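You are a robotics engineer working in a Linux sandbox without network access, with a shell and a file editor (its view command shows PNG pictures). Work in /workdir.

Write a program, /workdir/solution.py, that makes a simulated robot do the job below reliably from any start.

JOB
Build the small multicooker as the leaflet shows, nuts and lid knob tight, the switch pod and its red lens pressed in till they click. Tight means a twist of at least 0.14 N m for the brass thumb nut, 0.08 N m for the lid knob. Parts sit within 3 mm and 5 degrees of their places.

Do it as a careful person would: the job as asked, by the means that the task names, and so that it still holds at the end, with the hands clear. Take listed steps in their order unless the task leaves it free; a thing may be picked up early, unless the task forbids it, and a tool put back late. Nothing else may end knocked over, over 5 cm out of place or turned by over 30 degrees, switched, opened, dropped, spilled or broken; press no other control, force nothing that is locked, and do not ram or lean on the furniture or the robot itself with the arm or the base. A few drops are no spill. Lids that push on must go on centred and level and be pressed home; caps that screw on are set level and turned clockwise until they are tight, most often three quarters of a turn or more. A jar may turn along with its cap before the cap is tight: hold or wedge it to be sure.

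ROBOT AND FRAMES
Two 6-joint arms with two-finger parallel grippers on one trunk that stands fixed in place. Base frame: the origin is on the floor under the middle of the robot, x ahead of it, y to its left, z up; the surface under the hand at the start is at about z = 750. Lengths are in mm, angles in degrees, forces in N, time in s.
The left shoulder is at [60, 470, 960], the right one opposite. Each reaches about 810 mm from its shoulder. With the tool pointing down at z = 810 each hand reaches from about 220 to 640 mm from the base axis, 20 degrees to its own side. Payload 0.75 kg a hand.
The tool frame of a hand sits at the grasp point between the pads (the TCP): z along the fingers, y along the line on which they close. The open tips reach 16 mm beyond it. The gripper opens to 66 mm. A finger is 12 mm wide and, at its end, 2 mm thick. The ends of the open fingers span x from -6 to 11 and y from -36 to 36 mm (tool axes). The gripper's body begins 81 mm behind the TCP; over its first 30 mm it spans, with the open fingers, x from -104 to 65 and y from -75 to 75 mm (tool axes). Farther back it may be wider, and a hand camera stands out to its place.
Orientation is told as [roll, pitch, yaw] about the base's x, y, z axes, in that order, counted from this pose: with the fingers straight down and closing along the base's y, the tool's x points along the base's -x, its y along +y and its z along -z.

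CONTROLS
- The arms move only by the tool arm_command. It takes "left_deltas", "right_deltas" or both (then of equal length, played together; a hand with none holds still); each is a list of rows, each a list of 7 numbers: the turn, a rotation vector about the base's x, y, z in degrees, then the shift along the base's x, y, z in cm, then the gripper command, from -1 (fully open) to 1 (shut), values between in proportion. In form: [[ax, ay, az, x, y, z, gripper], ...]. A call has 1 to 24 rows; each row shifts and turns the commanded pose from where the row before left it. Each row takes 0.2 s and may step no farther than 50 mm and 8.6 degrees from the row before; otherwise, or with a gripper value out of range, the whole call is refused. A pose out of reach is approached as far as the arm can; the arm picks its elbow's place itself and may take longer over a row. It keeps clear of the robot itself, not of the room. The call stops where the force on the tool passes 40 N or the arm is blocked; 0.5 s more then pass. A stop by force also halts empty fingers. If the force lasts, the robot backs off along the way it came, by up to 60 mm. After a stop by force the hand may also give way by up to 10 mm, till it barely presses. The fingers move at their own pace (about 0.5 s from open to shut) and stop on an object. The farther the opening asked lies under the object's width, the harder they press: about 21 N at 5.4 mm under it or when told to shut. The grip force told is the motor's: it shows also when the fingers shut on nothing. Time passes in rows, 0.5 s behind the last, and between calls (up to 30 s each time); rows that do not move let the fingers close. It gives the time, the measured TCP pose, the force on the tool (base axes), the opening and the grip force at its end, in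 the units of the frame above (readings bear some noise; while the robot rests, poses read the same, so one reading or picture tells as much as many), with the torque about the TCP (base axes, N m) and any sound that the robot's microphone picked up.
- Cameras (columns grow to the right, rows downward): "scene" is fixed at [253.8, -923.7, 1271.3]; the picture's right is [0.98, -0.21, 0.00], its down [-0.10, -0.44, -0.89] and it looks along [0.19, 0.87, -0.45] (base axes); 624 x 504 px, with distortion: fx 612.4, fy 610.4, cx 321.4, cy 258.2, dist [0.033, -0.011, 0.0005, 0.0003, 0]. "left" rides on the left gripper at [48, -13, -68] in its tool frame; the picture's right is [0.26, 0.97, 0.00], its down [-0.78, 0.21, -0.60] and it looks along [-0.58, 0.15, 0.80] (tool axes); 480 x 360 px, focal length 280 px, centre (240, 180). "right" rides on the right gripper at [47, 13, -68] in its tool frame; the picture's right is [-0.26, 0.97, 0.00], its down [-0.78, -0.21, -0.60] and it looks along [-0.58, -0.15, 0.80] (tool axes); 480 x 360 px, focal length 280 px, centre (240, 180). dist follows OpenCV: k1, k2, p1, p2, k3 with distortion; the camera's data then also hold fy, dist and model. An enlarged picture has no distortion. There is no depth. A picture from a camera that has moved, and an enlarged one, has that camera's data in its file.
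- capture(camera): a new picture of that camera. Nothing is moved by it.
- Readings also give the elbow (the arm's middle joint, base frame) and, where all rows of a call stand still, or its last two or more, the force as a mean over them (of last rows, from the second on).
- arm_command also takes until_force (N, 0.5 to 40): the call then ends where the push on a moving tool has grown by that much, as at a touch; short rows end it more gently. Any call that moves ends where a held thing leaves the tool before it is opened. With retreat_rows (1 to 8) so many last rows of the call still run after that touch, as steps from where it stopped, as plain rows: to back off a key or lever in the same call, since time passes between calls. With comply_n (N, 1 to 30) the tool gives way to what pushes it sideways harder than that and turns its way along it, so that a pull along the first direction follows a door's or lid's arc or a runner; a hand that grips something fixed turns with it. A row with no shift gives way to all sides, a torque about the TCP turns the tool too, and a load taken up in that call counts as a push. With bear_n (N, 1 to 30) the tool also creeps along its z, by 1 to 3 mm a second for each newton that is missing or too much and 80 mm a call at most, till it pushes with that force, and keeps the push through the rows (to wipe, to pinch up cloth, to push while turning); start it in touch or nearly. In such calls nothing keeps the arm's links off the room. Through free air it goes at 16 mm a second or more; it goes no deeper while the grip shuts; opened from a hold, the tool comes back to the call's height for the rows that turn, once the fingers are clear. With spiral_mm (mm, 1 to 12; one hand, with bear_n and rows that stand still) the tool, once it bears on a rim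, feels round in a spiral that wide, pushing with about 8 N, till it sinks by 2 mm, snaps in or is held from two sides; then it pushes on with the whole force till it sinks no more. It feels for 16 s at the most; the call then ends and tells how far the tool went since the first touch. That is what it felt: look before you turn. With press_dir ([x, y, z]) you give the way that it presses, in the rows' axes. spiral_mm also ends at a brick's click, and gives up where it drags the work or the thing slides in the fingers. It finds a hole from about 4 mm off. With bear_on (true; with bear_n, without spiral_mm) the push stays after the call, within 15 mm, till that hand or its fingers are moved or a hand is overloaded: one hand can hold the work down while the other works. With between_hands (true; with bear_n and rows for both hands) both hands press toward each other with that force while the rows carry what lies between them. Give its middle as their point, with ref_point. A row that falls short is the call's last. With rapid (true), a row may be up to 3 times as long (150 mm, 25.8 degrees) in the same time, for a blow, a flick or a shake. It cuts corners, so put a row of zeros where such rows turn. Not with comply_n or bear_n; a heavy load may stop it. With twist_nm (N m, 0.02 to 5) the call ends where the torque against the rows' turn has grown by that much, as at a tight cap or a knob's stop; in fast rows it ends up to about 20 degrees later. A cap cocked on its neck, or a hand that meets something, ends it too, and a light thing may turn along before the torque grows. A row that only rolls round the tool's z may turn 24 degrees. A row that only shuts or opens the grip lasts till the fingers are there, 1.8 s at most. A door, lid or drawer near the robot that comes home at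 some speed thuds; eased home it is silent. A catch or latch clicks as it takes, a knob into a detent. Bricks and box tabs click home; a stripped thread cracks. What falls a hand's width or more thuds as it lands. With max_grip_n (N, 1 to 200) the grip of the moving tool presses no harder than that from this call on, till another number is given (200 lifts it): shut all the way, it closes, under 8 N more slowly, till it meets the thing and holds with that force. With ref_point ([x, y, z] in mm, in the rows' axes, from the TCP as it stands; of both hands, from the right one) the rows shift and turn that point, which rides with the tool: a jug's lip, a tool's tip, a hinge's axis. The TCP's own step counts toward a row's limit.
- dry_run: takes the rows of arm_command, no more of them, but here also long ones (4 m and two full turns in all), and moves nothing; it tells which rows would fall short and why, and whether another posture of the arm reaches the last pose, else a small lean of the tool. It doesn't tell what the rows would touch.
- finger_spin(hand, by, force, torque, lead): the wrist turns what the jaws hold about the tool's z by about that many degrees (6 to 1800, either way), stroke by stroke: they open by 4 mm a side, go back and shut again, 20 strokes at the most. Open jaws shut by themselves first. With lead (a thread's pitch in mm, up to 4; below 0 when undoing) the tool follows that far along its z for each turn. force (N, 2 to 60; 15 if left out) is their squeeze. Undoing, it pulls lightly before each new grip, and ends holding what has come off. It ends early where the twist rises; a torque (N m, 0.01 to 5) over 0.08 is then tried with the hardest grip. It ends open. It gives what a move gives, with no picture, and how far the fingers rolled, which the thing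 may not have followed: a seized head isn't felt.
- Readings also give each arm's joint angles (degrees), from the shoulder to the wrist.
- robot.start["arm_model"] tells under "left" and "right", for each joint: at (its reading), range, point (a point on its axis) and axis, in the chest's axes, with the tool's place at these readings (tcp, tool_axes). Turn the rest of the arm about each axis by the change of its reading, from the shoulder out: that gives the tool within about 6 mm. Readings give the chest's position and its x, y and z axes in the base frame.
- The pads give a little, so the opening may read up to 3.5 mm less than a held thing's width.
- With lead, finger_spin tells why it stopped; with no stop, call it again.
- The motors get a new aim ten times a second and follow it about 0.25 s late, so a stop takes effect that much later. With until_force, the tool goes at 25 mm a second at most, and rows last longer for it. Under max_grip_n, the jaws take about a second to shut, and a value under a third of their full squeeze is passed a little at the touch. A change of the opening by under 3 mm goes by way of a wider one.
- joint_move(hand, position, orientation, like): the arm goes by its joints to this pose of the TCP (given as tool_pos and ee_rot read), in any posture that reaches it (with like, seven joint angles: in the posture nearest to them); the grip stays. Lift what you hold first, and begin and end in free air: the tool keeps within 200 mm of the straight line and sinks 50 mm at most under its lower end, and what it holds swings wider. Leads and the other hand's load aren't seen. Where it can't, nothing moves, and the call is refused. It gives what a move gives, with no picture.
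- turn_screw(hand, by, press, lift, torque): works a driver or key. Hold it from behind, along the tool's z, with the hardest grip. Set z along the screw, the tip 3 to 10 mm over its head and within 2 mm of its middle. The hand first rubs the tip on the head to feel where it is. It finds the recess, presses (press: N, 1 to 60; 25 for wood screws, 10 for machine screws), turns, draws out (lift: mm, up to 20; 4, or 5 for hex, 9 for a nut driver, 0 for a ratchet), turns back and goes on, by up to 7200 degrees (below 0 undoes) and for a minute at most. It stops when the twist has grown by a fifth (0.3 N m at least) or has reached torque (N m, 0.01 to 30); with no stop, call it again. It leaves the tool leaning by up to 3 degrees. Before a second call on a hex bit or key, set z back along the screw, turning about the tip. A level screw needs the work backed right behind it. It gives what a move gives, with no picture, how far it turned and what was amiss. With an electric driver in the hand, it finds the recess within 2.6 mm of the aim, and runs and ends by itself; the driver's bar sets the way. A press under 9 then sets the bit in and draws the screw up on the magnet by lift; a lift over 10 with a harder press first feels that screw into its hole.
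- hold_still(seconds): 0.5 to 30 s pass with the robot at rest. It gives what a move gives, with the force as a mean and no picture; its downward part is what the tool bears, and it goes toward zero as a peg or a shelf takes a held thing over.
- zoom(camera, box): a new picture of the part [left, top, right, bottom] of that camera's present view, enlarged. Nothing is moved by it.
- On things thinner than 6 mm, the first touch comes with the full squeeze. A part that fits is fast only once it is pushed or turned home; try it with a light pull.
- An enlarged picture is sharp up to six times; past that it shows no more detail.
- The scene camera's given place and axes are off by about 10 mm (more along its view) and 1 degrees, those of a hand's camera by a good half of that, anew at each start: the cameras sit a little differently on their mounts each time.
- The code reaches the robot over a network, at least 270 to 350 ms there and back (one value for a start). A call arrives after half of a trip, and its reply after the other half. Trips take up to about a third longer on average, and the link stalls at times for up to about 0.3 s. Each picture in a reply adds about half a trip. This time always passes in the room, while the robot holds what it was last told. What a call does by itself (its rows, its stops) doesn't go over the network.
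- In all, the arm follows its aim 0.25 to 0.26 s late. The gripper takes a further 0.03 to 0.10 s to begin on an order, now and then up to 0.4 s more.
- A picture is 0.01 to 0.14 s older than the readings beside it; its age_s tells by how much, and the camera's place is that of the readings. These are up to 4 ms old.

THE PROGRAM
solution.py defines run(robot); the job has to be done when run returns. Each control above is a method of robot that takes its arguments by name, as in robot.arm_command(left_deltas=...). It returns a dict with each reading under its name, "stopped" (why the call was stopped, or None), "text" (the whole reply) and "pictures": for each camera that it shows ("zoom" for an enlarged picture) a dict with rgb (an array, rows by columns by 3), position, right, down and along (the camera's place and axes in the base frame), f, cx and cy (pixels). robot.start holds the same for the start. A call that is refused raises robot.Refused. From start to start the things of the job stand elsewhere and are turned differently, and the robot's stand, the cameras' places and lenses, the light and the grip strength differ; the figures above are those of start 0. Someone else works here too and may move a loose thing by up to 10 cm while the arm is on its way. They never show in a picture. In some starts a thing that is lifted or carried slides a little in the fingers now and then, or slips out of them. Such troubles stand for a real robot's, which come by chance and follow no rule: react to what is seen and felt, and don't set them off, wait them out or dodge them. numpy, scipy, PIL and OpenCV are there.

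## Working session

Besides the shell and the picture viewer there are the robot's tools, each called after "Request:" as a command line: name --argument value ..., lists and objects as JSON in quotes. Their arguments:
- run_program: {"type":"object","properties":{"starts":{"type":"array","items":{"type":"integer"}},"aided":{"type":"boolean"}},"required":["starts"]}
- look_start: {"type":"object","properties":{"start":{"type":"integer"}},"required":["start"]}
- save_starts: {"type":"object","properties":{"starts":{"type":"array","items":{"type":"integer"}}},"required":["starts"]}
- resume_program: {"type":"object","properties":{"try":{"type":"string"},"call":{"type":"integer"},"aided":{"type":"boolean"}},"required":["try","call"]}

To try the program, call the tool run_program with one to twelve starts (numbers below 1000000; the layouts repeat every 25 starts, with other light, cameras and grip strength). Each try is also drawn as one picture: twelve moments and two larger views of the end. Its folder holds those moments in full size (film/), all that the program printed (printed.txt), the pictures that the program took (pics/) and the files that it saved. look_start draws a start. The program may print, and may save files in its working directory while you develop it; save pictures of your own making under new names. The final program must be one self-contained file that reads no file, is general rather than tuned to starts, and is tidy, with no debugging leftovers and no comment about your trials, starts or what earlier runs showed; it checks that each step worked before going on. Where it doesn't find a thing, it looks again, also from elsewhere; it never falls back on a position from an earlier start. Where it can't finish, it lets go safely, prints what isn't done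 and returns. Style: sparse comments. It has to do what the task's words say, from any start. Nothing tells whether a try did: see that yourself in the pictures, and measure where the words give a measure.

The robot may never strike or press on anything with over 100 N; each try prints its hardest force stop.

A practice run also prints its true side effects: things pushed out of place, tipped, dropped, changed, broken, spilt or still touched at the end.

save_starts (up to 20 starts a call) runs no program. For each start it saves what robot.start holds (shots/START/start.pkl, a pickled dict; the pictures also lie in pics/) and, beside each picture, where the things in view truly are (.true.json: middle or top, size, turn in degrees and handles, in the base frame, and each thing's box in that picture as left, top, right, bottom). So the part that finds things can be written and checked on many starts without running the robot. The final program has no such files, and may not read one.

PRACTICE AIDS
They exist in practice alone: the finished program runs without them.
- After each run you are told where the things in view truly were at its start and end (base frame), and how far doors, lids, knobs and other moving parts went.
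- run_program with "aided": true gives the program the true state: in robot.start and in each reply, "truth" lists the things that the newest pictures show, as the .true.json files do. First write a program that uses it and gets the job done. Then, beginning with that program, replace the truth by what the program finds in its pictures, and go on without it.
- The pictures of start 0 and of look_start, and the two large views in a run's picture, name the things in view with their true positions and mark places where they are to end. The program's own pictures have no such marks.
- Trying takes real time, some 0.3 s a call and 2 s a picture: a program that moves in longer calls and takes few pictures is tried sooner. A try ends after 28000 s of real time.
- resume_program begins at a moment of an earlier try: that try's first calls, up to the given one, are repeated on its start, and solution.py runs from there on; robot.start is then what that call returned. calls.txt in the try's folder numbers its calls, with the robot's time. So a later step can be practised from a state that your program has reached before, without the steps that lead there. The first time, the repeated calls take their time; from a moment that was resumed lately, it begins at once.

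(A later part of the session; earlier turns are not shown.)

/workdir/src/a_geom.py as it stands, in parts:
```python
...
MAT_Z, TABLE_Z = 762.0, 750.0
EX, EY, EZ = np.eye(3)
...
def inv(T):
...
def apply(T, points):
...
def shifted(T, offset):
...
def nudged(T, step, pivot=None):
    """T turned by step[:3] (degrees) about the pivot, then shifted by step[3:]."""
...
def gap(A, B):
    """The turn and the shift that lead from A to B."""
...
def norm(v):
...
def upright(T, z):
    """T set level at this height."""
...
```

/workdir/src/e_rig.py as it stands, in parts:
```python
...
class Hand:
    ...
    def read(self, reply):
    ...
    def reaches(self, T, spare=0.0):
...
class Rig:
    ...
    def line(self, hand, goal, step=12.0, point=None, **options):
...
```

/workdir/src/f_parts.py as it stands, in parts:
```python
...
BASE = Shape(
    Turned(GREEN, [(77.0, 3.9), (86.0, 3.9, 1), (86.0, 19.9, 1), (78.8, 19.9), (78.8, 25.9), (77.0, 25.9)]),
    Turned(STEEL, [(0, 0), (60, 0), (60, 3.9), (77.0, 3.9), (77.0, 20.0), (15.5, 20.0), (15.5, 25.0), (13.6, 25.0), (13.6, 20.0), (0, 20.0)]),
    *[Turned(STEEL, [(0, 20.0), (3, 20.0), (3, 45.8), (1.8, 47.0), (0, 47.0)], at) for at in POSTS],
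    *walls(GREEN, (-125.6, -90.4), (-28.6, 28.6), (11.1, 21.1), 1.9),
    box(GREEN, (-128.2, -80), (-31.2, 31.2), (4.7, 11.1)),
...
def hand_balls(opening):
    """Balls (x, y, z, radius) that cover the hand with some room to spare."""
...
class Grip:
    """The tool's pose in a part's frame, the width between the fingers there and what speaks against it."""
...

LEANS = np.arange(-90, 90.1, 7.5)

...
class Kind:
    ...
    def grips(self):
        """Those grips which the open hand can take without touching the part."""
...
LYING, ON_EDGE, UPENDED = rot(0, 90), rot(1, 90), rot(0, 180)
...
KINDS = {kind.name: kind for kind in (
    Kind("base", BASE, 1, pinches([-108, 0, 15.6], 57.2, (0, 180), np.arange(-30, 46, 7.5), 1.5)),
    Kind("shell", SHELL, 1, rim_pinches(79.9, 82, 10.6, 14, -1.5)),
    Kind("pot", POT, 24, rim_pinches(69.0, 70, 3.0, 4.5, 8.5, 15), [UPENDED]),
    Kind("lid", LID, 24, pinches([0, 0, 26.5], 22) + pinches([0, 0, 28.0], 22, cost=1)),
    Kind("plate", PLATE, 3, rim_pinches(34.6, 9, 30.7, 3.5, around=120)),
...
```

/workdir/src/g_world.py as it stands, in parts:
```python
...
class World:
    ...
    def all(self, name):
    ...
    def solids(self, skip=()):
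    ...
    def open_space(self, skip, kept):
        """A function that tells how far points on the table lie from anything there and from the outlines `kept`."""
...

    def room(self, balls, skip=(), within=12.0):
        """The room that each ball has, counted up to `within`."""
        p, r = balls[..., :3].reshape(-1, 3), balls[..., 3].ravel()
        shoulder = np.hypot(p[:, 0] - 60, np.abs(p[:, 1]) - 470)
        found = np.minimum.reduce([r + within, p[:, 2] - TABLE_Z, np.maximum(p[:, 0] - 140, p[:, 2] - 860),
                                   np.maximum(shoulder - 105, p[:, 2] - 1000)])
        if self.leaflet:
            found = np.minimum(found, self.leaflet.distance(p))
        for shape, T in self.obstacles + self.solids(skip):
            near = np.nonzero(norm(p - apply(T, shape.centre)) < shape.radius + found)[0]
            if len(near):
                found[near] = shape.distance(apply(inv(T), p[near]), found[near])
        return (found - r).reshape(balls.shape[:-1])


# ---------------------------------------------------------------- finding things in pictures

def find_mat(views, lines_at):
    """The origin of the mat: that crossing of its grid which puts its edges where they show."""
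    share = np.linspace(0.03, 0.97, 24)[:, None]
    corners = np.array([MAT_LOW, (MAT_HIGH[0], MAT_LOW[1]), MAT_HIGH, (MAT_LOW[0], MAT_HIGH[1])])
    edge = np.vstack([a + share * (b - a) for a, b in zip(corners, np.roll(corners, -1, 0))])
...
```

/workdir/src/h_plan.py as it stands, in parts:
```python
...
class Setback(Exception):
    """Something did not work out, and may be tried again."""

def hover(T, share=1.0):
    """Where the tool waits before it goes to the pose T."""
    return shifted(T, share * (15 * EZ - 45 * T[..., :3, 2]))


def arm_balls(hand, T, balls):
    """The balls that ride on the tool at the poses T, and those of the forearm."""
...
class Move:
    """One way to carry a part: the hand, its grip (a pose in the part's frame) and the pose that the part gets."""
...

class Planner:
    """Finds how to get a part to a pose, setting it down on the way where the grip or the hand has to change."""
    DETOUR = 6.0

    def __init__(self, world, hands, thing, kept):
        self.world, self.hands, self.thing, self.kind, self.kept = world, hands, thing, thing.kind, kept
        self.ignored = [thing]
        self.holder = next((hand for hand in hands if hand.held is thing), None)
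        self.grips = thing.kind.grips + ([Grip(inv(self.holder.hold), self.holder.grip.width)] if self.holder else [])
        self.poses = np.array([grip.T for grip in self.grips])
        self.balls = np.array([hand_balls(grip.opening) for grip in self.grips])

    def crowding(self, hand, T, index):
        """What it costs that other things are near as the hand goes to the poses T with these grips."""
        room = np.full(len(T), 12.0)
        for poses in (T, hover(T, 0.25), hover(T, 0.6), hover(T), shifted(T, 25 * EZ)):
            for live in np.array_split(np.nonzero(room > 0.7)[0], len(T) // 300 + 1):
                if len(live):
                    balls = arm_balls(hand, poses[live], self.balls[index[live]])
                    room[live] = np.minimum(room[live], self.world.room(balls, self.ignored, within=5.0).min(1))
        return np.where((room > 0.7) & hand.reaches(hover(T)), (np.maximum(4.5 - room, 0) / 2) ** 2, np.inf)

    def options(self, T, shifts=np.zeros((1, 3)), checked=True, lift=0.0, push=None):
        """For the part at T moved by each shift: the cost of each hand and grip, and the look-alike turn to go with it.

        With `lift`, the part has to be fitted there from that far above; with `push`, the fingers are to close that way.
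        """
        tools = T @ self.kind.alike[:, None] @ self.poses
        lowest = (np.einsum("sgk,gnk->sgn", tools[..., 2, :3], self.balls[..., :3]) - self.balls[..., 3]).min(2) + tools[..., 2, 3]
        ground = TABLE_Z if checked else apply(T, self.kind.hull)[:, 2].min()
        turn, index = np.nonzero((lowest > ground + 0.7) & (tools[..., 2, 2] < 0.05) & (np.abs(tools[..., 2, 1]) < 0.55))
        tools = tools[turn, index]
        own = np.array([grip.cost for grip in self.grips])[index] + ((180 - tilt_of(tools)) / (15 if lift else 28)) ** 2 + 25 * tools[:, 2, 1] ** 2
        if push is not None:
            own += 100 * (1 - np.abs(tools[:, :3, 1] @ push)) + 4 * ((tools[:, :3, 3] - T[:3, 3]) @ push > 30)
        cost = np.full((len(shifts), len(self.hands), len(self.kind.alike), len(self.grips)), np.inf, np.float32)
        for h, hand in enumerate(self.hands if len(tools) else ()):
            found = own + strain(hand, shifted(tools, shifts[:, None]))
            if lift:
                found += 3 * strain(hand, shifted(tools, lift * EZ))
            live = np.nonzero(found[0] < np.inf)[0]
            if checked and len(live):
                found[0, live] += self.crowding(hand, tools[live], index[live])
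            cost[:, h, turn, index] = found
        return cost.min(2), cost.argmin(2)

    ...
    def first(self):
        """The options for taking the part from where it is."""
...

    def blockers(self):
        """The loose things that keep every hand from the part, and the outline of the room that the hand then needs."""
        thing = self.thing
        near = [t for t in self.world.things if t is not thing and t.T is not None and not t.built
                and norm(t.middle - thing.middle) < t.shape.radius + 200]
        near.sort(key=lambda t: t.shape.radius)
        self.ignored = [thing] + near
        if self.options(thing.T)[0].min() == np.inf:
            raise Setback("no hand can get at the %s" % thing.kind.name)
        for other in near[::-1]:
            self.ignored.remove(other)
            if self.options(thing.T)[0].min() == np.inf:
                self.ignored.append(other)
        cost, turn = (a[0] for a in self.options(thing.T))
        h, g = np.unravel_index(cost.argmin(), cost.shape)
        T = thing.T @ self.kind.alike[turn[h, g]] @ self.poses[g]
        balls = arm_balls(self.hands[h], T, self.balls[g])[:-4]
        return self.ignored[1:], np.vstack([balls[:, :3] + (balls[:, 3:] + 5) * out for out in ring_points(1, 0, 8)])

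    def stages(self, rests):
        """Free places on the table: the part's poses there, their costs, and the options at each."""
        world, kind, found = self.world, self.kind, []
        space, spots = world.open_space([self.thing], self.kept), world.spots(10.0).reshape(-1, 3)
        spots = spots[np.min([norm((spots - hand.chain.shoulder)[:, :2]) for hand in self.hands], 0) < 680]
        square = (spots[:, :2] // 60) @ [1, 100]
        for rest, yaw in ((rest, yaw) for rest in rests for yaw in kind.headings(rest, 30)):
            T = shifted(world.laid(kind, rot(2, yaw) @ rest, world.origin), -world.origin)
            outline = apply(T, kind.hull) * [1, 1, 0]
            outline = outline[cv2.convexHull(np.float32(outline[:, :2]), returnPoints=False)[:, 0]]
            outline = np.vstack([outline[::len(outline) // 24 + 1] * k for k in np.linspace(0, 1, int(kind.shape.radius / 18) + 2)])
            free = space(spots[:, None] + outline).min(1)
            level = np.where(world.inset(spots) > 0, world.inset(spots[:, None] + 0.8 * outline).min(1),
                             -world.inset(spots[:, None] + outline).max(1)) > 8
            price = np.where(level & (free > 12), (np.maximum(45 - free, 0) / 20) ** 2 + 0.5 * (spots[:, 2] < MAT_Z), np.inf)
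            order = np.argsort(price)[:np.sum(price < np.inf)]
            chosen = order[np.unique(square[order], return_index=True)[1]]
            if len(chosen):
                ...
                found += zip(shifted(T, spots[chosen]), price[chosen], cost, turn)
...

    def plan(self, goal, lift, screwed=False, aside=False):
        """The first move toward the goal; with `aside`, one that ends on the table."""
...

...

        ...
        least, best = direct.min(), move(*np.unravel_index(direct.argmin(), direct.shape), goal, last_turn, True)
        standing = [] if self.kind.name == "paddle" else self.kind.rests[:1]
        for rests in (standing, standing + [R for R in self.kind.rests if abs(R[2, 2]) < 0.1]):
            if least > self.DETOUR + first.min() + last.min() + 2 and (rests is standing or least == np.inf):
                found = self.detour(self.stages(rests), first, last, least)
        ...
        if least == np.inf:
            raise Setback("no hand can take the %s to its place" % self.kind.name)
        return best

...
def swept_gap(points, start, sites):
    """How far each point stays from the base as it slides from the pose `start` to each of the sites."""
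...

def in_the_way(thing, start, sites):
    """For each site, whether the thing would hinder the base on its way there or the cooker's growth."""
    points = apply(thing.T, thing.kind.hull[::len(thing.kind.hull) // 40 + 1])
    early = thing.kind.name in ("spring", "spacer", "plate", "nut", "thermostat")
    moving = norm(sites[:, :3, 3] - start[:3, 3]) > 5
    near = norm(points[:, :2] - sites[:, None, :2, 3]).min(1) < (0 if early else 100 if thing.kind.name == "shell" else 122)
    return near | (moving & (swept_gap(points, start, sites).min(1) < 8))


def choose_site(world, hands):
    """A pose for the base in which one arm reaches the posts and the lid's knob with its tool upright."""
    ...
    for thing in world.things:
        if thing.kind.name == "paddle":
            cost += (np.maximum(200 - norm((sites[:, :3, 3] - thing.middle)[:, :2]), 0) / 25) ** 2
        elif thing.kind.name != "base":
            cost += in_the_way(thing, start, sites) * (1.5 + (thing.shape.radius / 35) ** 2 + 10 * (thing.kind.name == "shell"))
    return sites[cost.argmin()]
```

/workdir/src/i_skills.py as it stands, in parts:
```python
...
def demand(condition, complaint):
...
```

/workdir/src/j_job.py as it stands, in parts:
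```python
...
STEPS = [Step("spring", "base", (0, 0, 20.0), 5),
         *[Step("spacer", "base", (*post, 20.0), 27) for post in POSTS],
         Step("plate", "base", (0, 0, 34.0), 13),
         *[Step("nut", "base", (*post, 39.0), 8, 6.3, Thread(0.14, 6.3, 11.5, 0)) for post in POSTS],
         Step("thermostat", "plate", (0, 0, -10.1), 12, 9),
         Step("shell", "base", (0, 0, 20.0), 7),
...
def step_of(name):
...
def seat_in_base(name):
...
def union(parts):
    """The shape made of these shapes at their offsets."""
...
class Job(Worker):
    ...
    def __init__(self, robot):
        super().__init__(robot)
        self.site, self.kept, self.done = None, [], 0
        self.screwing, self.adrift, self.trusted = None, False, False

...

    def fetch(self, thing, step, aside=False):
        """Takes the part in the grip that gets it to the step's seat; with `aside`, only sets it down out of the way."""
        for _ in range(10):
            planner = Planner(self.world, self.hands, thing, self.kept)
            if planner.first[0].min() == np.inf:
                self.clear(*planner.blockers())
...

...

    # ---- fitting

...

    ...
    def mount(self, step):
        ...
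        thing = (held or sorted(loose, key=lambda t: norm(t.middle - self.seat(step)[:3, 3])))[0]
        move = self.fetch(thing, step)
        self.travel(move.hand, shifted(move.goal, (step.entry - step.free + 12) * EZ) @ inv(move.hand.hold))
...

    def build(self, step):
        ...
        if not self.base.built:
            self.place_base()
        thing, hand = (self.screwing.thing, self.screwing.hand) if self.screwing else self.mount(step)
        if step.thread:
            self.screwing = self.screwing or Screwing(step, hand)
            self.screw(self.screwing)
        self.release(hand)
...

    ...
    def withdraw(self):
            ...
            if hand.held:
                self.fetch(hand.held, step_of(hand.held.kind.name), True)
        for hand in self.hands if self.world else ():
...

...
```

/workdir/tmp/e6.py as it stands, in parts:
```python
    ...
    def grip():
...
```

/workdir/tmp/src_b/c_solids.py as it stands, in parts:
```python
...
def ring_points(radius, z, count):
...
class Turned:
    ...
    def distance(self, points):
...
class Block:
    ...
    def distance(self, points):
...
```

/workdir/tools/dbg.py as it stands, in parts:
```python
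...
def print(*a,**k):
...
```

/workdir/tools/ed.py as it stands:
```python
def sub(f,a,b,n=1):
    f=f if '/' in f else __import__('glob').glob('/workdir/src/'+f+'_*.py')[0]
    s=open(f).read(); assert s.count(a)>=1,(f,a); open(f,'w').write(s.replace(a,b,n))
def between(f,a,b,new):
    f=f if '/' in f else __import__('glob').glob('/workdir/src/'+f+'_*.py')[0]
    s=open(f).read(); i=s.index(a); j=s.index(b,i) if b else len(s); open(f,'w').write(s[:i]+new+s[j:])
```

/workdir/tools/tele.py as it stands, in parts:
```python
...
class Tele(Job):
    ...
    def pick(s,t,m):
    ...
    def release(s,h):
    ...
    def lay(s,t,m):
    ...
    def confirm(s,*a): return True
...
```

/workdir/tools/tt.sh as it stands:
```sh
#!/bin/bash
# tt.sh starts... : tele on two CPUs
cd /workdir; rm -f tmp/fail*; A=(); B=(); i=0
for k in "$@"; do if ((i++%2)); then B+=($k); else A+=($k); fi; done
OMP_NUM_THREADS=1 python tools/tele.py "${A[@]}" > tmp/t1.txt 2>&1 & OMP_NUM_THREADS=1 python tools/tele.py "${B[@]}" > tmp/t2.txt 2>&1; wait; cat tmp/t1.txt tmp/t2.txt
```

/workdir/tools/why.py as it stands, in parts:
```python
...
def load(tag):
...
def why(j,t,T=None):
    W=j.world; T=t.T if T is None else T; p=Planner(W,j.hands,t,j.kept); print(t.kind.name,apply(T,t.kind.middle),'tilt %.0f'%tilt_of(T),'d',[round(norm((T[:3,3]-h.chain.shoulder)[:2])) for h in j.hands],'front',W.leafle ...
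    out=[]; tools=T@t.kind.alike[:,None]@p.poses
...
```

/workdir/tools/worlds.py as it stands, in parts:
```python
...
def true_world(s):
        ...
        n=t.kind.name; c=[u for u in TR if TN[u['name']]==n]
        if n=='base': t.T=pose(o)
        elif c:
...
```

View /workdir/tmp/m.png

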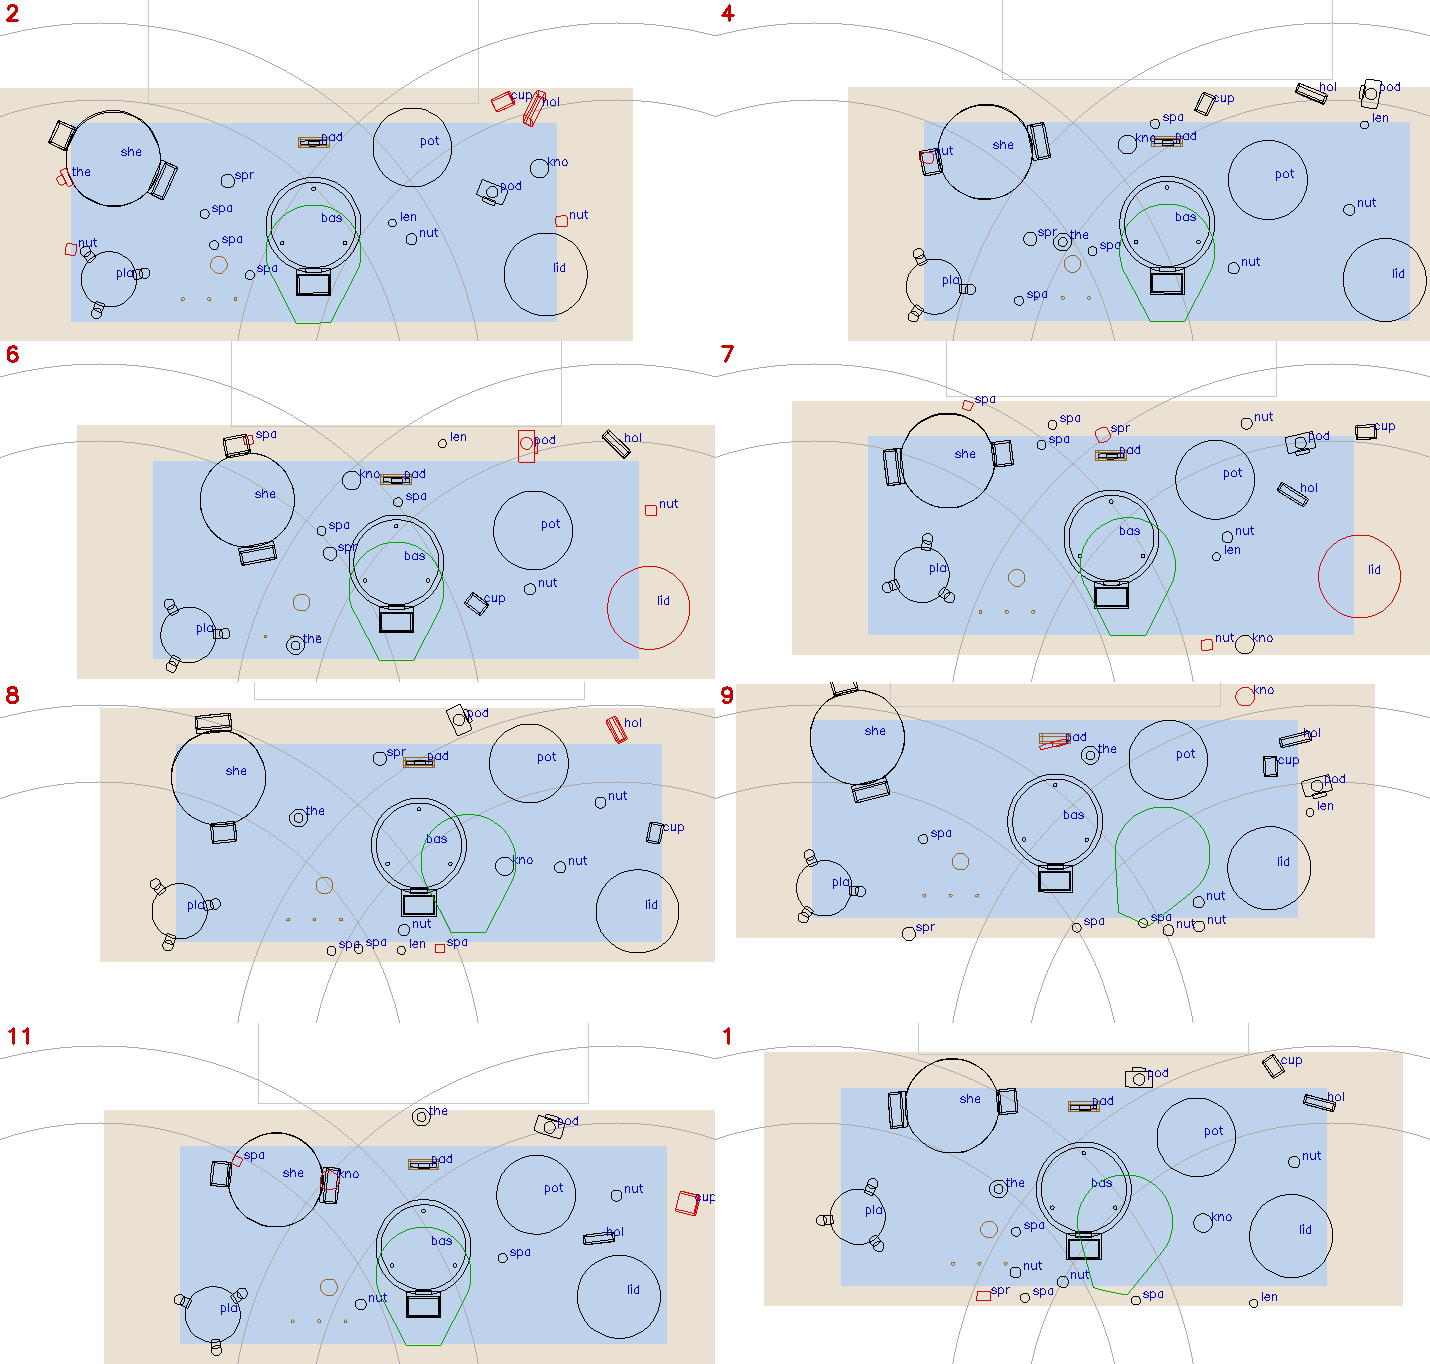

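```bash
cd /workdir && python tools/why.py 8_1:spacer 9_17:paddle 9_0:pot 9_8:thermostat 9_14:knob; python - <<'E'
import sys; sys.argv=['x']
exec(open('/workdir/tools/why.py').read())
j=load('7_2'); t=j.world.all('spacer')[2]; j.world.all('shell')[0].T=shifted(j.world.all('shell')[0].T,[0,300,0]); why(j,t)
j=load('7_0'); t=j.world.all('spring')[0]; j.world.all('paddle')[0].T=shifted(j.world.all('paddle')[0].T,[0,600,0]); why(j,t)
j=load('9_0'); t=j.world.all('pot')[0]; print(j.site); p=Planner(j.world,j.hands,t,j.kept); st=p.stages(t.kind.rests[:1]); print(len(st),[(s[0][:2,3],s[1].round(1),s[2].min(1)) for s in st])
E
```

```text
spacer [ 308.  -158.   757.9] tilt 90 d [669, 404] front 760.0 cost 2.7225606
   room 4.4 right tilt 0 elbow 110 hover ok True stage 0 ball [ 7.2 14.4  8.   2.6] mat
   room 3.9 right tilt 15 elbow 117 hover ok True stage 0 ball [ 6.9 12.6 15.   1. ] table
   room 3.9 right tilt 15 elbow 117 hover ok True stage 0 ball [-1.7 12.6 15.   1. ] table
   room 3.1 right tilt 30 elbow 123 hover ok True stage 0 ball [ 6.9 12.6 15.   1. ] table
spacer [304.  39. 757.] tilt 0 d [495, 564] front 760.0 cost 0.00071309163
   room 5.5 left tilt 0 elbow 83 hover ok True stage 0 ball [-1.7 13.6 15.   1. ] table
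   room 5.5 left tilt 0 elbow 82 hover ok True stage 0 ball [-1.7 13.6 15.   1. ] table
   room 5.5 right tilt 0 elbow 55 hover ok True stage 0 ball [-1.7 13.6 15.   1. ] table
   room 5.5 right tilt 0 elbow 54 hover ok True stage 0 ball [-1.7 13.6 15.   1. ] table
spacer [308. -10. 757.] tilt 0 d [540, 523] front 760.0 cost 0.3706659
   room 4.4 left tilt 15 elbow 77 hover ok True stage 0 ball [-1.7 13.6 15.   1. ] table
   room 4.4 right tilt 15 elbow 80 hover ok True stage 0 ball [-1.7 13.6 15.   1. ] table
   room 4.2 left tilt 15 elbow 76 hover ok True stage 0 ball [-2.9 15.4  8.   2.6] mat
   room 4.2 right tilt 15 elbow 79 hover ok True stage 0 ball [-2.9 15.4  8.   2.6] mat
paddle [694.   29.  829.2] tilt 0 d [772, 807] front 753.0 cost inf
   room -9.4 left tilt 75 elbow 35 hover ok True stage 0 ball [ -2. -56. -88.  30.] lid
   room -17.9 left tilt 75 elbow 36 hover ok True stage 0 ball [ -2.  56. -88.  30.] lid
pot [ 658.  -176.   800.1] tilt 0 d [880, 666] front 753.0 cost 0.6386574
   room 12.0 right tilt 17 elbow 27 hover ok True stage 0 ball [-4.9 12.1 -4.   5.4] mat
   room 12.0 right tilt 24 elbow 49 hover ok True stage 0 ball [-4.9 12.1 -4.   5.4] mat
   room 12.0 right tilt 31 elbow 62 hover ok True stage 0 ball [-4.9 12.1 -4.   5.4] mat
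   room 12.0 right tilt 38 elbow 71 hover ok True stage 0 ball [-4.9 12.1 -4.   5.4] mat
thermostat [666.  -34.  773.5] tilt 0 d [788, 747] front 753.0 cost inf
   room -17.4 right tilt 60 elbow 45 hover ok True stage 0 ball [ -2. -56. -88.  30.] pot
   room -17.5 right tilt 60 elbow 45 hover ok True stage 0 ball [ -2. -56. -88.  30.] pot
   room -17.6 right tilt 52 elbow 44 hover ok True stage 0 ball [ -2. -56. -88.  30.] pot
   room -18.7 right tilt 52 elbow 44 hover ok True stage 0 ball [ -2. -56. -88.  30.] pot
knob [ 771.5 -316.3  762.4] tilt 180 d [1060, 728] front 753.0 cost 9.542546
   room 1.2 right tilt 45 elbow 41 hover ok True stage 1 ball [ 51. -13. -79.  19.] cup
   room -6.5 right tilt 53 elbow 51 hover ok True stage 0 ball [ 51.  13. -79.  19.] mat
   room -10.7 right tilt 45 elbow 43 hover ok True stage 0 ball [ -98.  -11. -111.   22.] mat
   room -11.3 right tilt 45 elbow 44 hover ok True stage 1 ball [ 51. -13. -79.  19.] cup
spacer [652.  37. 757.] tilt 0 d [733, 779] front 679.0 cost inf
   room -5.0 left tilt 52 elbow 47 hover ok True stage 0 ball [ 51. -13. -79.  19.] mat
   room -5.0 left tilt 52 elbow 50 hover ok False stage 0 ball [ 51. -13. -79.  19.] mat
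   room -5.0 left tilt 52 elbow 44 hover ok True stage 0 ball [ 51. -13. -79.  19.] mat
   room -18.6 left tilt 60 elbow 53 hover ok True stage 0 ball [ 51. -13. -79.  19.] mat
spring [627.  -58.  769.9] tilt 0 d [775, 701] front 679.0 cost inf
   room -0.5 right tilt 38 elbow 41 hover ok True stage 0 ball [ 7.7 22.4 -4.   5.4] fix
   room -1.7 right tilt 38 elbow 41 hover ok True stage 0 ball [  8.1  24.8 -13.    7.5] fix
   room -2.6 right tilt 45 elbow 53 hover ok True stage 0 ball [  8.1  24.8 -13.    7.5] fix
   room -3.3 right tilt 45 elbow 52 hover ok True stage 0 ball [  8.1  24.8 -13.    7.5] fix
[[   0.9    0.4    0.   485. ]
 [  -0.4    0.9    0.  -166. ]
 [   0.     0.     1.   762. ]
 [   0.     0.     0.     1. ]]
5 [(array([653., 179.]), np.float64(1.0), array([0.6, inf], dtype=float32)), (array([663., 169.]), np.float64(1.7), array([0.7, inf], dtype=float32)), (array([593., 209.]), np.float64(1.7), array([0.6, inf], dtype=float32)), (array([643., 199.]), np.float64(0.2), array([0.6, inf], dtype=float32)), (array([663., 209.]), np.float64(1.7), array([0.6, inf], dtype=float32))]
```

```bash
cd /workdir && rm -rf tmp/src_c && cp -r src tmp/src_c && cat > tmp/a.py <<'E'
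exec(open('/workdir/tools/ed.py').read())
between('g','''    def room(self, balls''','''

# ---------------------------------------------------------------- finding things''','''    def room(self, balls, skip=(), within=12.0):
        """The room that each ball has, counted up to `within`."""
        (x, y, z), r = np.moveaxis(balls[..., :3], -1, 0), balls[..., 3]
        found = np.minimum.reduce([r + within, z - TABLE_Z, np.maximum(x - 140, z - 860),
                                   np.maximum(np.hypot(x - 60, np.abs(y) - 470) - 105, z - 1000)]) - r
        if self.leaflet:
            found = np.minimum(found, self.leaflet.distance(balls[..., :3].reshape(-1, 3)).reshape(r.shape) - r)
        for shape, T in self.obstacles + self.solids(skip):
            found = np.minimum(found, room_from(shape, T, balls, within))
        return found


def room_from(shape, T, balls, within):
    """The room that the shape at T leaves each ball, counted up to `within`."""
    found, centre = np.full(balls.shape[:-1], within), apply(T, shape.centre)
    near = sum((balls[..., k] - centre[k]) ** 2 for k in range(3)) < (shape.radius + within + balls[..., 3]) ** 2
    if near.any():
        balls = balls[near]
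        found[near] = shape.distance(apply(inv(T), balls[:, :3]), balls[:, 3] + within) - balls[:, 3]
    return found
''')
sub('h','''def hover(T''','''class Impasse(Setback):
    """There is no way to do something as things stand."""


def hover(T''')
between('h','class Planner:','    def options(','''class Planner:
    """Finds how to get a part to a pose, setting it down on the way where the grip or the hand has to change.

    Other loose parts, unless they count as `fixed`, may be set aside first at a price.
    """
    DETOUR = 6.0

    def __init__(self, world, hands, thing, kept, fixed):
        self.world, self.hands, self.thing, self.kind, self.kept = world, hands, thing, thing.kind, kept
        self.holder = next((hand for hand in hands if hand.held is thing), None)
        self.grips = thing.kind.grips + ([Grip(inv(self.holder.hold), self.holder.grip.width)] if self.holder else [])
        self.poses = np.array([grip.T for grip in self.grips])
        self.balls = np.array([hand_balls(grip.opening) for grip in self.grips])
        self.movable = [t for t in world.things if t.T is not None and t is not thing
                        and not (self.holder or t.built or t in fixed or t.kind.name == "base")]
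        self.prices = np.array([np.inf] + [8 + t.shape.radius / 4 + 10 * (t.kind.name == "paddle") for t in self.movable])

    def crowding(self, hand, T, balls):
        """What it costs that the fixed things, and each movable one, are near as the hand goes to the poses T."""
        found = np.zeros((len(T), len(self.prices)))
        found[~hand.reaches(hover(T)), 0] = np.inf
        for poses in (T, hover(T, 0.25), hover(T, 0.6), hover(T), shifted(T, 25 * EZ)):
            for live in np.array_split(np.nonzero(found[:, 0] < np.inf)[0], len(T) // 200 + 1):
                if len(live):
                    arm = arm_balls(hand, poses[live], balls[live])
                    room = np.array([self.world.room(arm, self.movable + [self.thing], 4.5)]
                                    + [room_from(t.shape, t.T, arm, 4.5) for t in self.movable])
                    cost = np.where(room + np.minimum(arm[..., 3] / 4, 5) > 1, ((4.5 - room) / 2) ** 2, np.inf)
                    found[live] = np.maximum(found[live], cost.max(2).T)
        return found

''')
sub('h','''            live = np.nonzero(found[0] < np.inf)[0]
            if checked and len(live):
                found[0, live] += self.crowding(hand, tools[live], index[live])
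''','''            live = np.nonzero(found[0] < np.inf)[0]
            if checked and len(live):
                found[0, live] += np.minimum(self.crowding(hand, tools[live], self.balls[index[live]]), self.prices).sum(1)
''')
between('h','    def blockers(','    def stages(','''    def blockers(self, move):
        """The things that have to be set aside for the move, and the outlines of the room that it needs."""
        tools, balls = np.array([self.thing.T, move.goal]) @ move.grip.T, hand_balls(move.grip.opening)
        near = (self.crowding(move.hand, tools, np.array([balls] * 2)) > self.prices)[:, 1:].any(0)
        part = apply(move.goal, self.kind.hull)
        outlines = [np.vstack([centres + (balls[:, 3:] + 5) * out for out in ring_points(1, 0, 8)]) for centres in apply(tools, balls[:, :3])]
        return [t for t, blocks in zip(self.movable, near) if blocks or lies_under(t, part, 5)], outlines + [part]

''')
sub('h','''class Planner:''','''def lies_under(thing, points, margin):
    """Whether the thing is in the way of what has these points, as that comes down from above."""
    own, sides = apply(thing.T, thing.shape.points), ConvexHull(points[:, :2]).equations
    return np.any((own[:, 2] > points[:, 2].min() - 1) & ((own[:, :2] @ sides[:, :2].T + sides[:, 2]).max(1) < margin))


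class Planner:''')
sub('h','''        space, spots = world.open_space([self.thing], self.kept), world.spots(10.0).reshape(-1, 3)
''','''        small = [t for t in self.movable if t.shape.radius < 45 < kind.shape.radius]
        space, cleared = (world.open_space([self.thing] + gone, self.kept) for gone in ([], small))
        spots = world.spots(10.0).reshape(-1, 3)
''')
sub('h','''            price = np.where(level & (free > 12), (np.maximum(45 - free, 0) / 20) ** 2 + 0.5 * (spots[:, 2] < MAT_Z), np.inf)
''','''            price = (np.maximum(45 - free, 0) / 20) ** 2 + 20 * (free < 12) + 0.5 * (spots[:, 2] < MAT_Z)
            price[~level | (cleared(spots[:, None] + outline).min(1) < 12)] = np.inf
''')
sub('h','''        standing = [] if''','''        bound = self.DETOUR + first.min() + last.min() + 2
        standing = [] if''')
sub('h','if least > self.DETOUR + first.min() + last.min() + 2 and (rests is standing or least == np.inf):','if least > bound + 20 * (rests is not standing):')
sub('h','''raise Setback("no hand can take the %s to its place"''','''raise Impasse("no hand can take the %s to its place"''')
between('h','def in_the_way(','def choose_site','''def in_the_way(thing, start, sites):
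    """For each site, whether the thing would hinder the base on its way there."""
    points = apply(thing.T, thing.kind.hull[::len(thing.kind.hull) // 40 + 1])
    return (norm(sites[:, :3, 3] - start[:3, 3]) > 5) & (swept_gap(points, start, sites).min(1) < 8)


''')
sub('h','def choose_site(world, hands):','def choose_site(world, hands, fixed):')
between('h','''        if thing.kind.name == "paddle":
            cost +=''','    return sites[cost.argmin()]','''        name, apart = thing.kind.name, norm((sites[:, :3, 3] - thing.middle)[:, :2])
        if name == "paddle":
            cost += (np.maximum(200 - apart, 0) / 25) ** 2
        elif name != "base":
            shut_in = (apart < 100 + 0.8 * thing.shape.radius) & (name not in ("spring", "spacer", "plate", "nut", "thermostat"))
            blocks = in_the_way(thing, start, sites)
            cost += (blocks | shut_in) * (1.5 + (thing.shape.radius / 35) ** 2 + 10 * (name == "shell")) + 100 * blocks * (thing in fixed)
''')
between('j','    def fetch(','    # ---- fitting','''    def planner(self, thing):
        return Planner(self.world, self.hands, thing, self.kept, self.fixed)

    def fetch(self, thing, aside=False, step=None):
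        """Takes the part in the grip that gets it to the step's seat; with `aside`, only sets it down out of the way."""
        step = step or step_of(thing.kind.name)
        for _ in range(16):
            planner = self.planner(thing)
            seat = self.site @ seat_in_base(step.name) if aside else self.seat(step)
            move = planner.plan(shifted(seat, step.free * EZ), step.entry - step.free + 12, step.thread is not None, aside)
            if not self.clear(*planner.blockers(move), thing) and (planner.holder or self.pick(thing, move)):
                if move.final:
                    return move
                self.lay(thing, move)
                if aside:
                    return None
        raise Setback("the %s does not get nearer to its place" % thing.kind.name)

    def clear(self, things, outlines, waiting):
        """Sets the smallest of these things down outside the outlines, or else notes it as fixed; tells whether there was any."""
        kept, fixed = self.kept, self.fixed
        for thing in sorted(things, key=lambda t: t.shape.radius)[:1]:
            self.kept, self.fixed = kept + outlines, fixed + [waiting]
            try:
                self.fetch(thing, True)
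            except Impasse:
                fixed = fixed + [thing]
            finally:
                self.kept, self.fixed = kept, fixed
        return bool(things)

    def make_way(self):
        """Sets aside those parts that the finished cooker would shut in."""
        world, base = self.world, self.base
        whole = union(tuple((KINDS[name].shape, tuple(seat_in_base(name)[:3, 3])) for name in ("shell", "pod", "lid", "knob", "cup", "holder")))
        for thing in [t for t in world.things if not t.built and t.kind.name != "shell"]:
            now = self.planner(thing).first[0].min()
            world.obstacles.append((whole, base.T))
            later = self.planner(thing).first[0].min()
            world.obstacles.pop()
            if later > now + (25 if thing.shape.radius > 45 else 8):
                self.clear([thing], [], base)

    def place_base(self):
        """Slides the base to where one arm can work all round it."""
        world, base, crowd = self.world, self.base, None
        for _ in range(20):
            if crowd is None or any(t in self.fixed for t in crowd):
                self.site = choose_site(world, self.hands, self.fixed)
                self.kept = [apply(self.site, np.r_[ring_points(125, 0, 24), BASE.points[::20]])]
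            if norm(gap(base.T, self.site)) < 8:
                base.T = upright(base.T, MAT_Z)
                self.site, base.built = base.T, True
                return
            way = np.vstack([apply(T, BASE.points[::20]) for T in (base.T, self.site)])
            crowd = [t for t in world.things if t.kind.name not in ("base", "paddle") and in_the_way(t, base.T, self.site[None])[0]]
            if not self.clear(crowd, [way], base):
                self.slide(base, way)
        raise Setback("the base does not get to its place")

    def slide(self, base, way):
        planner, whole = self.planner(base), gap(base.T, self.site)
        costs = np.array([planner.options(nudged(base.T, whole * share))[0][0] for share in np.linspace(0, 1, 7)])
        costs = costs[0] + np.maximum.accumulate(costs)[2:] + np.linspace(16, 0, 5)[:, None, None]
        demand(costs.min() < np.inf, "no hand can slide the base")
        k, h, g = np.unravel_index(costs.argmin(), costs.shape)
        hand = self.hands[h]
        moves = [Move(hand, planner.grips[g], nudged(base.T, whole * share / 6), True) for share in range(1, k + 3)]
        things, outlines = (sum(lists, []) for lists in zip(*map(planner.blockers, moves)))
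        if not self.clear(things, outlines + [way], base) and self.pick(base, moves[-1]):
            try:
                self.line(hand, moves[-1].goal @ inv(hand.hold), 10.0, touching=True)
            finally:
                self.release(hand)
                base.T = upright(base.T, MAT_Z)
            self.confirm(base, hand)

''')
sub('j','self.site, self.kept, self.done = None, [], 0','self.site, self.kept, self.fixed, self.done = None, [], [], 0')
sub('j','planner = Planner(self.world, self.hands, thing, self.kept)\n            cost, turn','planner = Planner(self.world, self.hands, thing, self.kept, self.world.things)\n            cost, turn')
sub('j','move = self.fetch(thing, step)','move = self.fetch(thing, step=step)')
sub('j','self.fetch(hand.held, step_of(hand.held.kind.name), True)','self.fetch(hand.held, True)')
sub('j','''            self.place_base()
''','''            self.place_base()
        self.fixed = []
        if step.name == "shell" and not any(hand.held for hand in self.hands):
            self.make_way()
''')
sub('f','LEANS = np.arange(-90, 90.1, 7.5)','LEANS = np.r_[np.arange(-90, 90.1, 7.5), 41, 49, 56]')
E
python tmp/a.py; sed -i 's/Planner(W,j.hands,t,j.kept)/Planner(W,j.hands,t,j.kept,[])/' tools/why.py; tools/tt.sh 7 8 9 4
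```

```text
== start 7 FAIL origin [445. -71.] site [ 395. -101.] 0 missing [] 62s
   
   FAIL spring no hand can take the spring to its place 
 spacer:l(t45>45 e46>58)>[293.  29.] 
   FAIL spacer no hand can take the spacer to its place 
 
   FAIL spacer no hand can take the spacer to its place 
 nut:r(t45>45 e71>101)>[ 323. -361.] nut:r(t8>7 e34>113)>[ 393. -351.] thermostat:r(t8>8 e24>87) pot:r(t9>8 e98>103 sk9) 24
== start 9 FAIL origin [545.  29.] site [ 485. -166.] -24 missing [] 71s
   thermostat:r(t49>49 e38>68)>[393. -11.] pot:l(t8>8 e79>131 sk8)>[443. 399.] pot:l(t8>8 e131>88 sk8)>[463.  69.] pot:r(t9>8 e45>98 sk9) 
   FAIL knob no hand can take the knob to its place 
 cup:r(t8>8 e34>31) 
   FAIL paddle no hand can take the paddle to its place 
 28
== start 8 FAIL origin [ 495. -121.] site [ 455. -136.] -12 missing [] 65s
   spring:r(t49>49 e42>62)>[ 623. -481.] 
   FAIL spacer no hand can take the spacer to its place 
 shell:r(t30>30 e35>88) pot:r(t24>24 e39>106 sk8) paddle:r(t30>30 e29>111) 28
== start 4 ok origin [ 395. -171.] site [ 345. -171.] 0 missing [] 37s
   pot:r(t8>8 e67>71 sk8) 21
```

```bash
cd /workdir && ls tmp/fail*pkl; python - <<'E'
import sys; sys.argv=['x']
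exec(open('/workdir/tools/why.py').read())
def dbg(tag,name,k=0):
    j=load(tag); t=[t for t in j.world.all(name) if not t.built][k]; st=STEPS[int(tag.split('_')[1])]; p=j.planner(t); g=shifted(j.seat(st),st.free*EZ)
    print('--',tag,name,t.middle,'first',p.first[0].min(1),'last',p.options(g,lift=st.entry-st.free+12)[0][0].min(1))
    if p.first[0].min()>60: why(j,t)
    if p.options(g,lift=st.entry-st.free+12)[0][0].min()>60: why(j,t,g)
    return j,t,p
dbg('7_0','spring'); dbg('7_2','spacer',1); dbg('8_1','spacer'); dbg('9_14','knob'); dbg('9_17','paddle')
E
python tools/mont.py tmp/m.png 2 715 tmp/fail7_0.png tmp/fail8_1.png tmp/fail9_14.png tmp/fail9_17.png
```

```text
tmp/fail7_0.pkl
tmp/fail7_2.pkl
tmp/fail7_3.pkl
tmp/fail8_1.pkl
tmp/fail9_14.pkl
tmp/fail9_17.pkl
-- 7_0 spring [627.  -58.  769.9] first [inf inf] last [4.4 0.3]
spring [627.  -58.  769.9] tilt 0 d [775, 701] front 679.0 cost inf
   room -3.5 right tilt 49 elbow 57 hover ok True stage 0 ball [  8.1  24.8 -13.    7.5] fix
   room -4.6 right tilt 49 elbow 56 hover ok True stage 0 ball [ 17.1 -31.4 -38.   13.2] fix
   room -4.7 right tilt 45 elbow 37 hover ok True stage 0 ball [  8.1 -24.8 -13.    7.5] fix
   room -5.4 right tilt 45 elbow 53 hover ok True stage 4 ball [ -2.   0. -88.  30.] paddle
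-- 7_2 spacer [652.  37. 757.] first [inf inf] last [0.5 0. ]
spacer [652.  37. 757.] tilt 0 d [733, 779] front 679.0 cost inf
   room -14.3 left tilt 52 elbow 44 hover ok True stage 0 ball [ -2.  56. -88.  30.] shell
   room -18.5 left tilt 56 elbow 47 hover ok True stage 0 ball [ -2.  56. -88.  30.] shell
   room -20.2 left tilt 49 elbow 45 hover ok True stage 2 ball [ -2.  56. -88.  30.] shell
   room -22.3 left tilt 60 elbow 51 hover ok True stage 0 ball [ -2.  56. -88.  30.] shell
-- 8_1 spacer [ 308.  -158.   757.9] first [inf 2.7] last [inf 0.2]
-- 9_14 knob [ 771.5 -316.3  762.4] first [ inf 29.2] last [18.9  0. ]
-- 9_17 paddle [694.   29.  829.2] first [25.6  inf] last [inf  0.]
```

View /workdir/tmp/m.png

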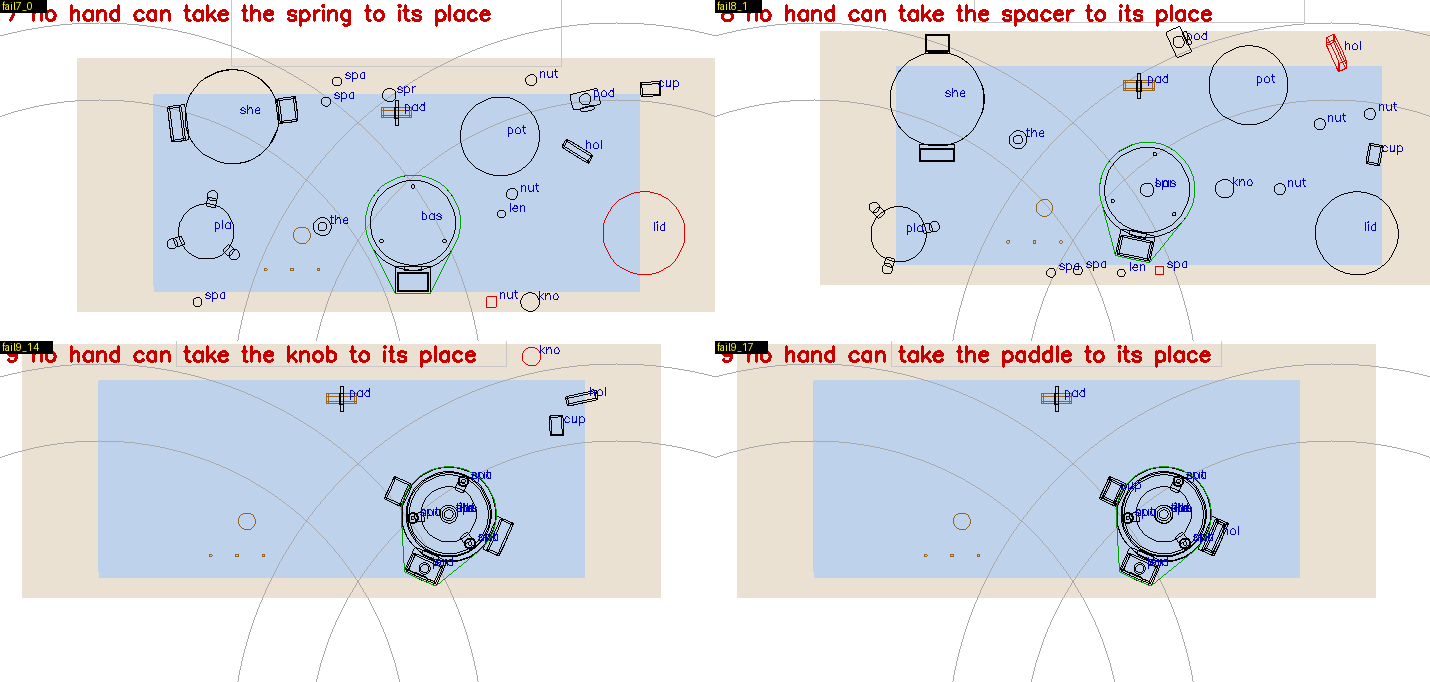

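```bash
cd /workdir && sed -i "s/        if n=='base': t.T=pose(o)/        if n=='base': t.T=pose(o)\n        elif n=='paddle': t.T=pose(o+[148,0,0],rot(2,90))/" tools/worlds.py; cat >> tools/why.py <<'E'
def dbg(tag,name,k=0):
    j=load(tag); t=[t for t in j.world.all(name) if not t.built][k]; st=STEPS[int(tag.split('_')[1])]; p=j.planner(t); g=shifted(j.seat(st),st.free*EZ)
    last=p.options(g,lift=st.entry-st.free+12)[0][0]
    print('--',tag,name,t.middle,'first',p.first[0].min(1),'last',last.min(1))
    if p.first[0].min()>60: why(j,t)
    if last.min()>60: why(j,t,g)
    lean=lambda c:sorted(set(int(round(np.degrees(np.arctan2(p.poses[g][0,2],-p.poses[g][2,2])))) for h,g in zip(*np.nonzero(c<np.inf))))
    print('  first leans',lean(p.first[0]),'\n  last',lean(last))
    for r in t.kind.rests:
        s=p.stages([r]); print('  rest',r[2].round(1),len(s),lean(np.min([x[2] for x in s],0)) if s else '')
    return j,t,p
E
python - <<'E'
import sys; sys.argv=['x']
exec(open('/workdir/tools/why.py').read())
dbg('8_1','spacer'); dbg('9_14','knob')
E
```

```text
-- 8_1 spacer [ 308.  -158.   757.9] first [inf 2.7] last [inf 0.2]
  first leans [63] 
  last [-52, -45, -38, -30, -22, -15, -7, 0, 7, 15, 23, 30, 38, 41, 45, 49, 53, 56]
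  rest [0. 0. 1.] 106 [-45, -38, -30, -22, -15, -7, 0, 7, 15, 23, 30, 38, 41, 45, 49, 53]
  rest [0. 1. 0.] 624 [-90, -82, -75, -68, -60, -52, -45, -38, 45, 49, 53, 56, 60, 63, 68, 75, 83, 90]
-- 9_14 knob [ 771.5 -316.3  762.4] first [ inf 29.2] last [18.9  0. ]
  first leans [-135] 
  last [-90, -82, -75, -68, -60, -52, -45, -38, -30, -22, -15, -7, 0, 7, 15, 23, 30, 38, 45, 53, 60, 68, 75, 83, 90]
  rest [0. 0. 1.] 95 [-45, -38, -30, -22, -15, -7, 0, 7, 15, 23, 30, 38, 45, 53, 60]
  rest [ 0.  0. -1.] 95 [-180, -172, -165, -158, -150, -142, -135, -128, 135, 142, 150, 158, 165, 172]
  rest [0. 1. 0.] 1144 [-135, -128, -120, -113, -105, -97, -90, -82, -75, -68, -60, -52, -45, -38, -30, 45, 53, 60, 68, 75, 83, 90, 98, 105, 113, 120, 128, 135, 142, 150]
  rest [0.  0.9 0.4] 1138 [-113, -105, -97, -90, -82, -75, -68, -60, -52, -45, -38, -30, -22, -15, -7, 23, 30, 38, 45, 53, 60, 68, 75, 83, 90, 98, 105, 113, 120]
```

```bash
cd /workdir && python - <<'E'
import sys; sys.argv=['x']
exec(open('/workdir/tools/why.py').read())
for tag,name in (('8_1','spacer'),('9_14','knob')):
    j=load(tag); t=[t for t in j.world.all(name) if not t.built][0]; st=STEPS[int(tag.split('_')[1])]; p=j.planner(t); g=shifted(j.seat(st),st.free*EZ); p.first
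    o=p.options; n=[0]
    def opt(T,shifts=np.zeros((1,3)),checked=True,**k):
        r=o(T,shifts,checked,**k)
        if checked: n[0]+=1; n[0]<8 and print(T[:3,3],T[:3,2],[(h,g,round(float(r[0][0,h,g]),1)) for h,g in zip(*np.nonzero(r[0][0]<1e9))][:0],r[0].min())
        return r
    p.options=opt
    try: m=p.plan(g,st.entry-st.free+12,st.thread is not None); print(m.goal)
    except Setback as e: print(e,n)
E
```

```text
[ 519.5 -149.6  782. ] [0. 0. 1.] [] 0.15327476
[ 336.  -351.   769.9] [ 1. -0.  0.] [] 0.030388284
[ 633. -451.  762.] [0. 0. 1.] [] 0.041976646
[ 386.  -351.   769.9] [ 1. -0.  0.] [] 0.030454371
[ 623. -481.  762.] [0. 0. 1.] [] 0.030450502
[ 629.5 -457.1  769.9] [0.5 0.9 0. ] [] 0.054965906
[ 353. -341.  762.] [0. 0. 1.] [] 0.03009773
no hand can take the spacer to its place [55]
[ 485.  -166.   914.5] [0. 0. 1.] [] 0.0002303155
[ 563.  -378.5  778.7] [ 0. -1.  0.] [] 5.8069978e-05
[ 403. -381.  762.] [0. 0. 1.] [] 6.0550647e-05
[393.  -1. 762.] [0. 0. 1.] [] 0.028486706
[ 553.  -393.5  778.7] [0. 1. 0.] [] 6.279537e-05
[ 523.  -378.5  778.7] [ 0. -1.  0.] [] 5.832735e-05
[ 523.  -373.5  778.7] [0. 1. 0.] [] 0.092858486
no hand can take the knob to its place [45]
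```

```bash
cd /workdir && python - <<'E'
import sys; sys.argv=['x']
exec(open('/workdir/tools/why.py').read())
for tag,name in (('8_1','spacer'),('9_14','knob')):
    j=load(tag); t=[t for t in j.world.all(name) if not t.built][0]; st=STEPS[int(tag.split('_')[1])]; p=j.planner(t); g=shifted(j.seat(st),st.free*EZ); p.first
    for r in (t.kind.rests[0],LYING):
        S=p.stages([r]); S.sort(key=lambda s:s[1]+s[2].min())
        for s in S[:3]:
            c,turn=(a[0] for a in p.options(s[0])); bad=np.nonzero((s[2]<np.inf)&(c>s[2]+5))
            print(s[0][:3,3],s[0][:3,2],[(int(h),int(g),int(round(np.degrees(np.arctan2(p.poses[g][0,2],-p.poses[g][2,2])))),round(float(s[2][h,g]),1),round(float(c[h,g]),1)) for h,g in zip(*bad)])
E
```

```text
[433. 119. 762.] [0. 0. 1.] []
[353. 179. 762.] [0. 0. 1.] []
[373. 169. 762.] [0. 0. 1.] []
[456.  119.  769.9] [ 1. -0.  0.] [(0, 7, -38, 7.5, 20.3)]
[336.  179.  769.9] [ 1. -0.  0.] [(0, 18, 45, 2.7, 41.7), (0, 26, 49, 2.3, 14.4)]
[356.  179.  769.9] [ 1. -0.  0.] []
[ 403. -381.  762.] [0. 0. 1.] []
[ 443. -381.  762.] [0. 0. 1.] []
[ 513. -381.  762.] [0. 0. 1.] []
[ 396.8 -350.2  778.7] [ 0.5 -0.9  0. ] [(1, 43, 135, 5.8, 10.9), (1, 44, 142, 7.4, inf), (1, 45, 150, 9.0, inf)]
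[ 446.8 -350.2  778.7] [ 0.5 -0.9  0. ] [(1, 43, 135, 5.2, 24.8), (1, 44, 142, 6.8, inf), (1, 45, 150, 8.5, inf)]
[ 506.8 -350.2  778.7] [ 0.5 -0.9  0. ] [(1, 7, -135, 3.4, inf), (1, 8, -128, 2.4, inf), (1, 9, -120, 1.6, inf), (1, 10, -113, 0.9, inf), (1, 11, -105, 0.4, 13.3), (1, 41, 120, 2.0, 17.9), (1, 42, 128, 3.2, inf), (1, 43, 135, 4.6, inf), (1, 44, 142, 6.1, inf), (1, 45, 150, 7.8, inf)]
```

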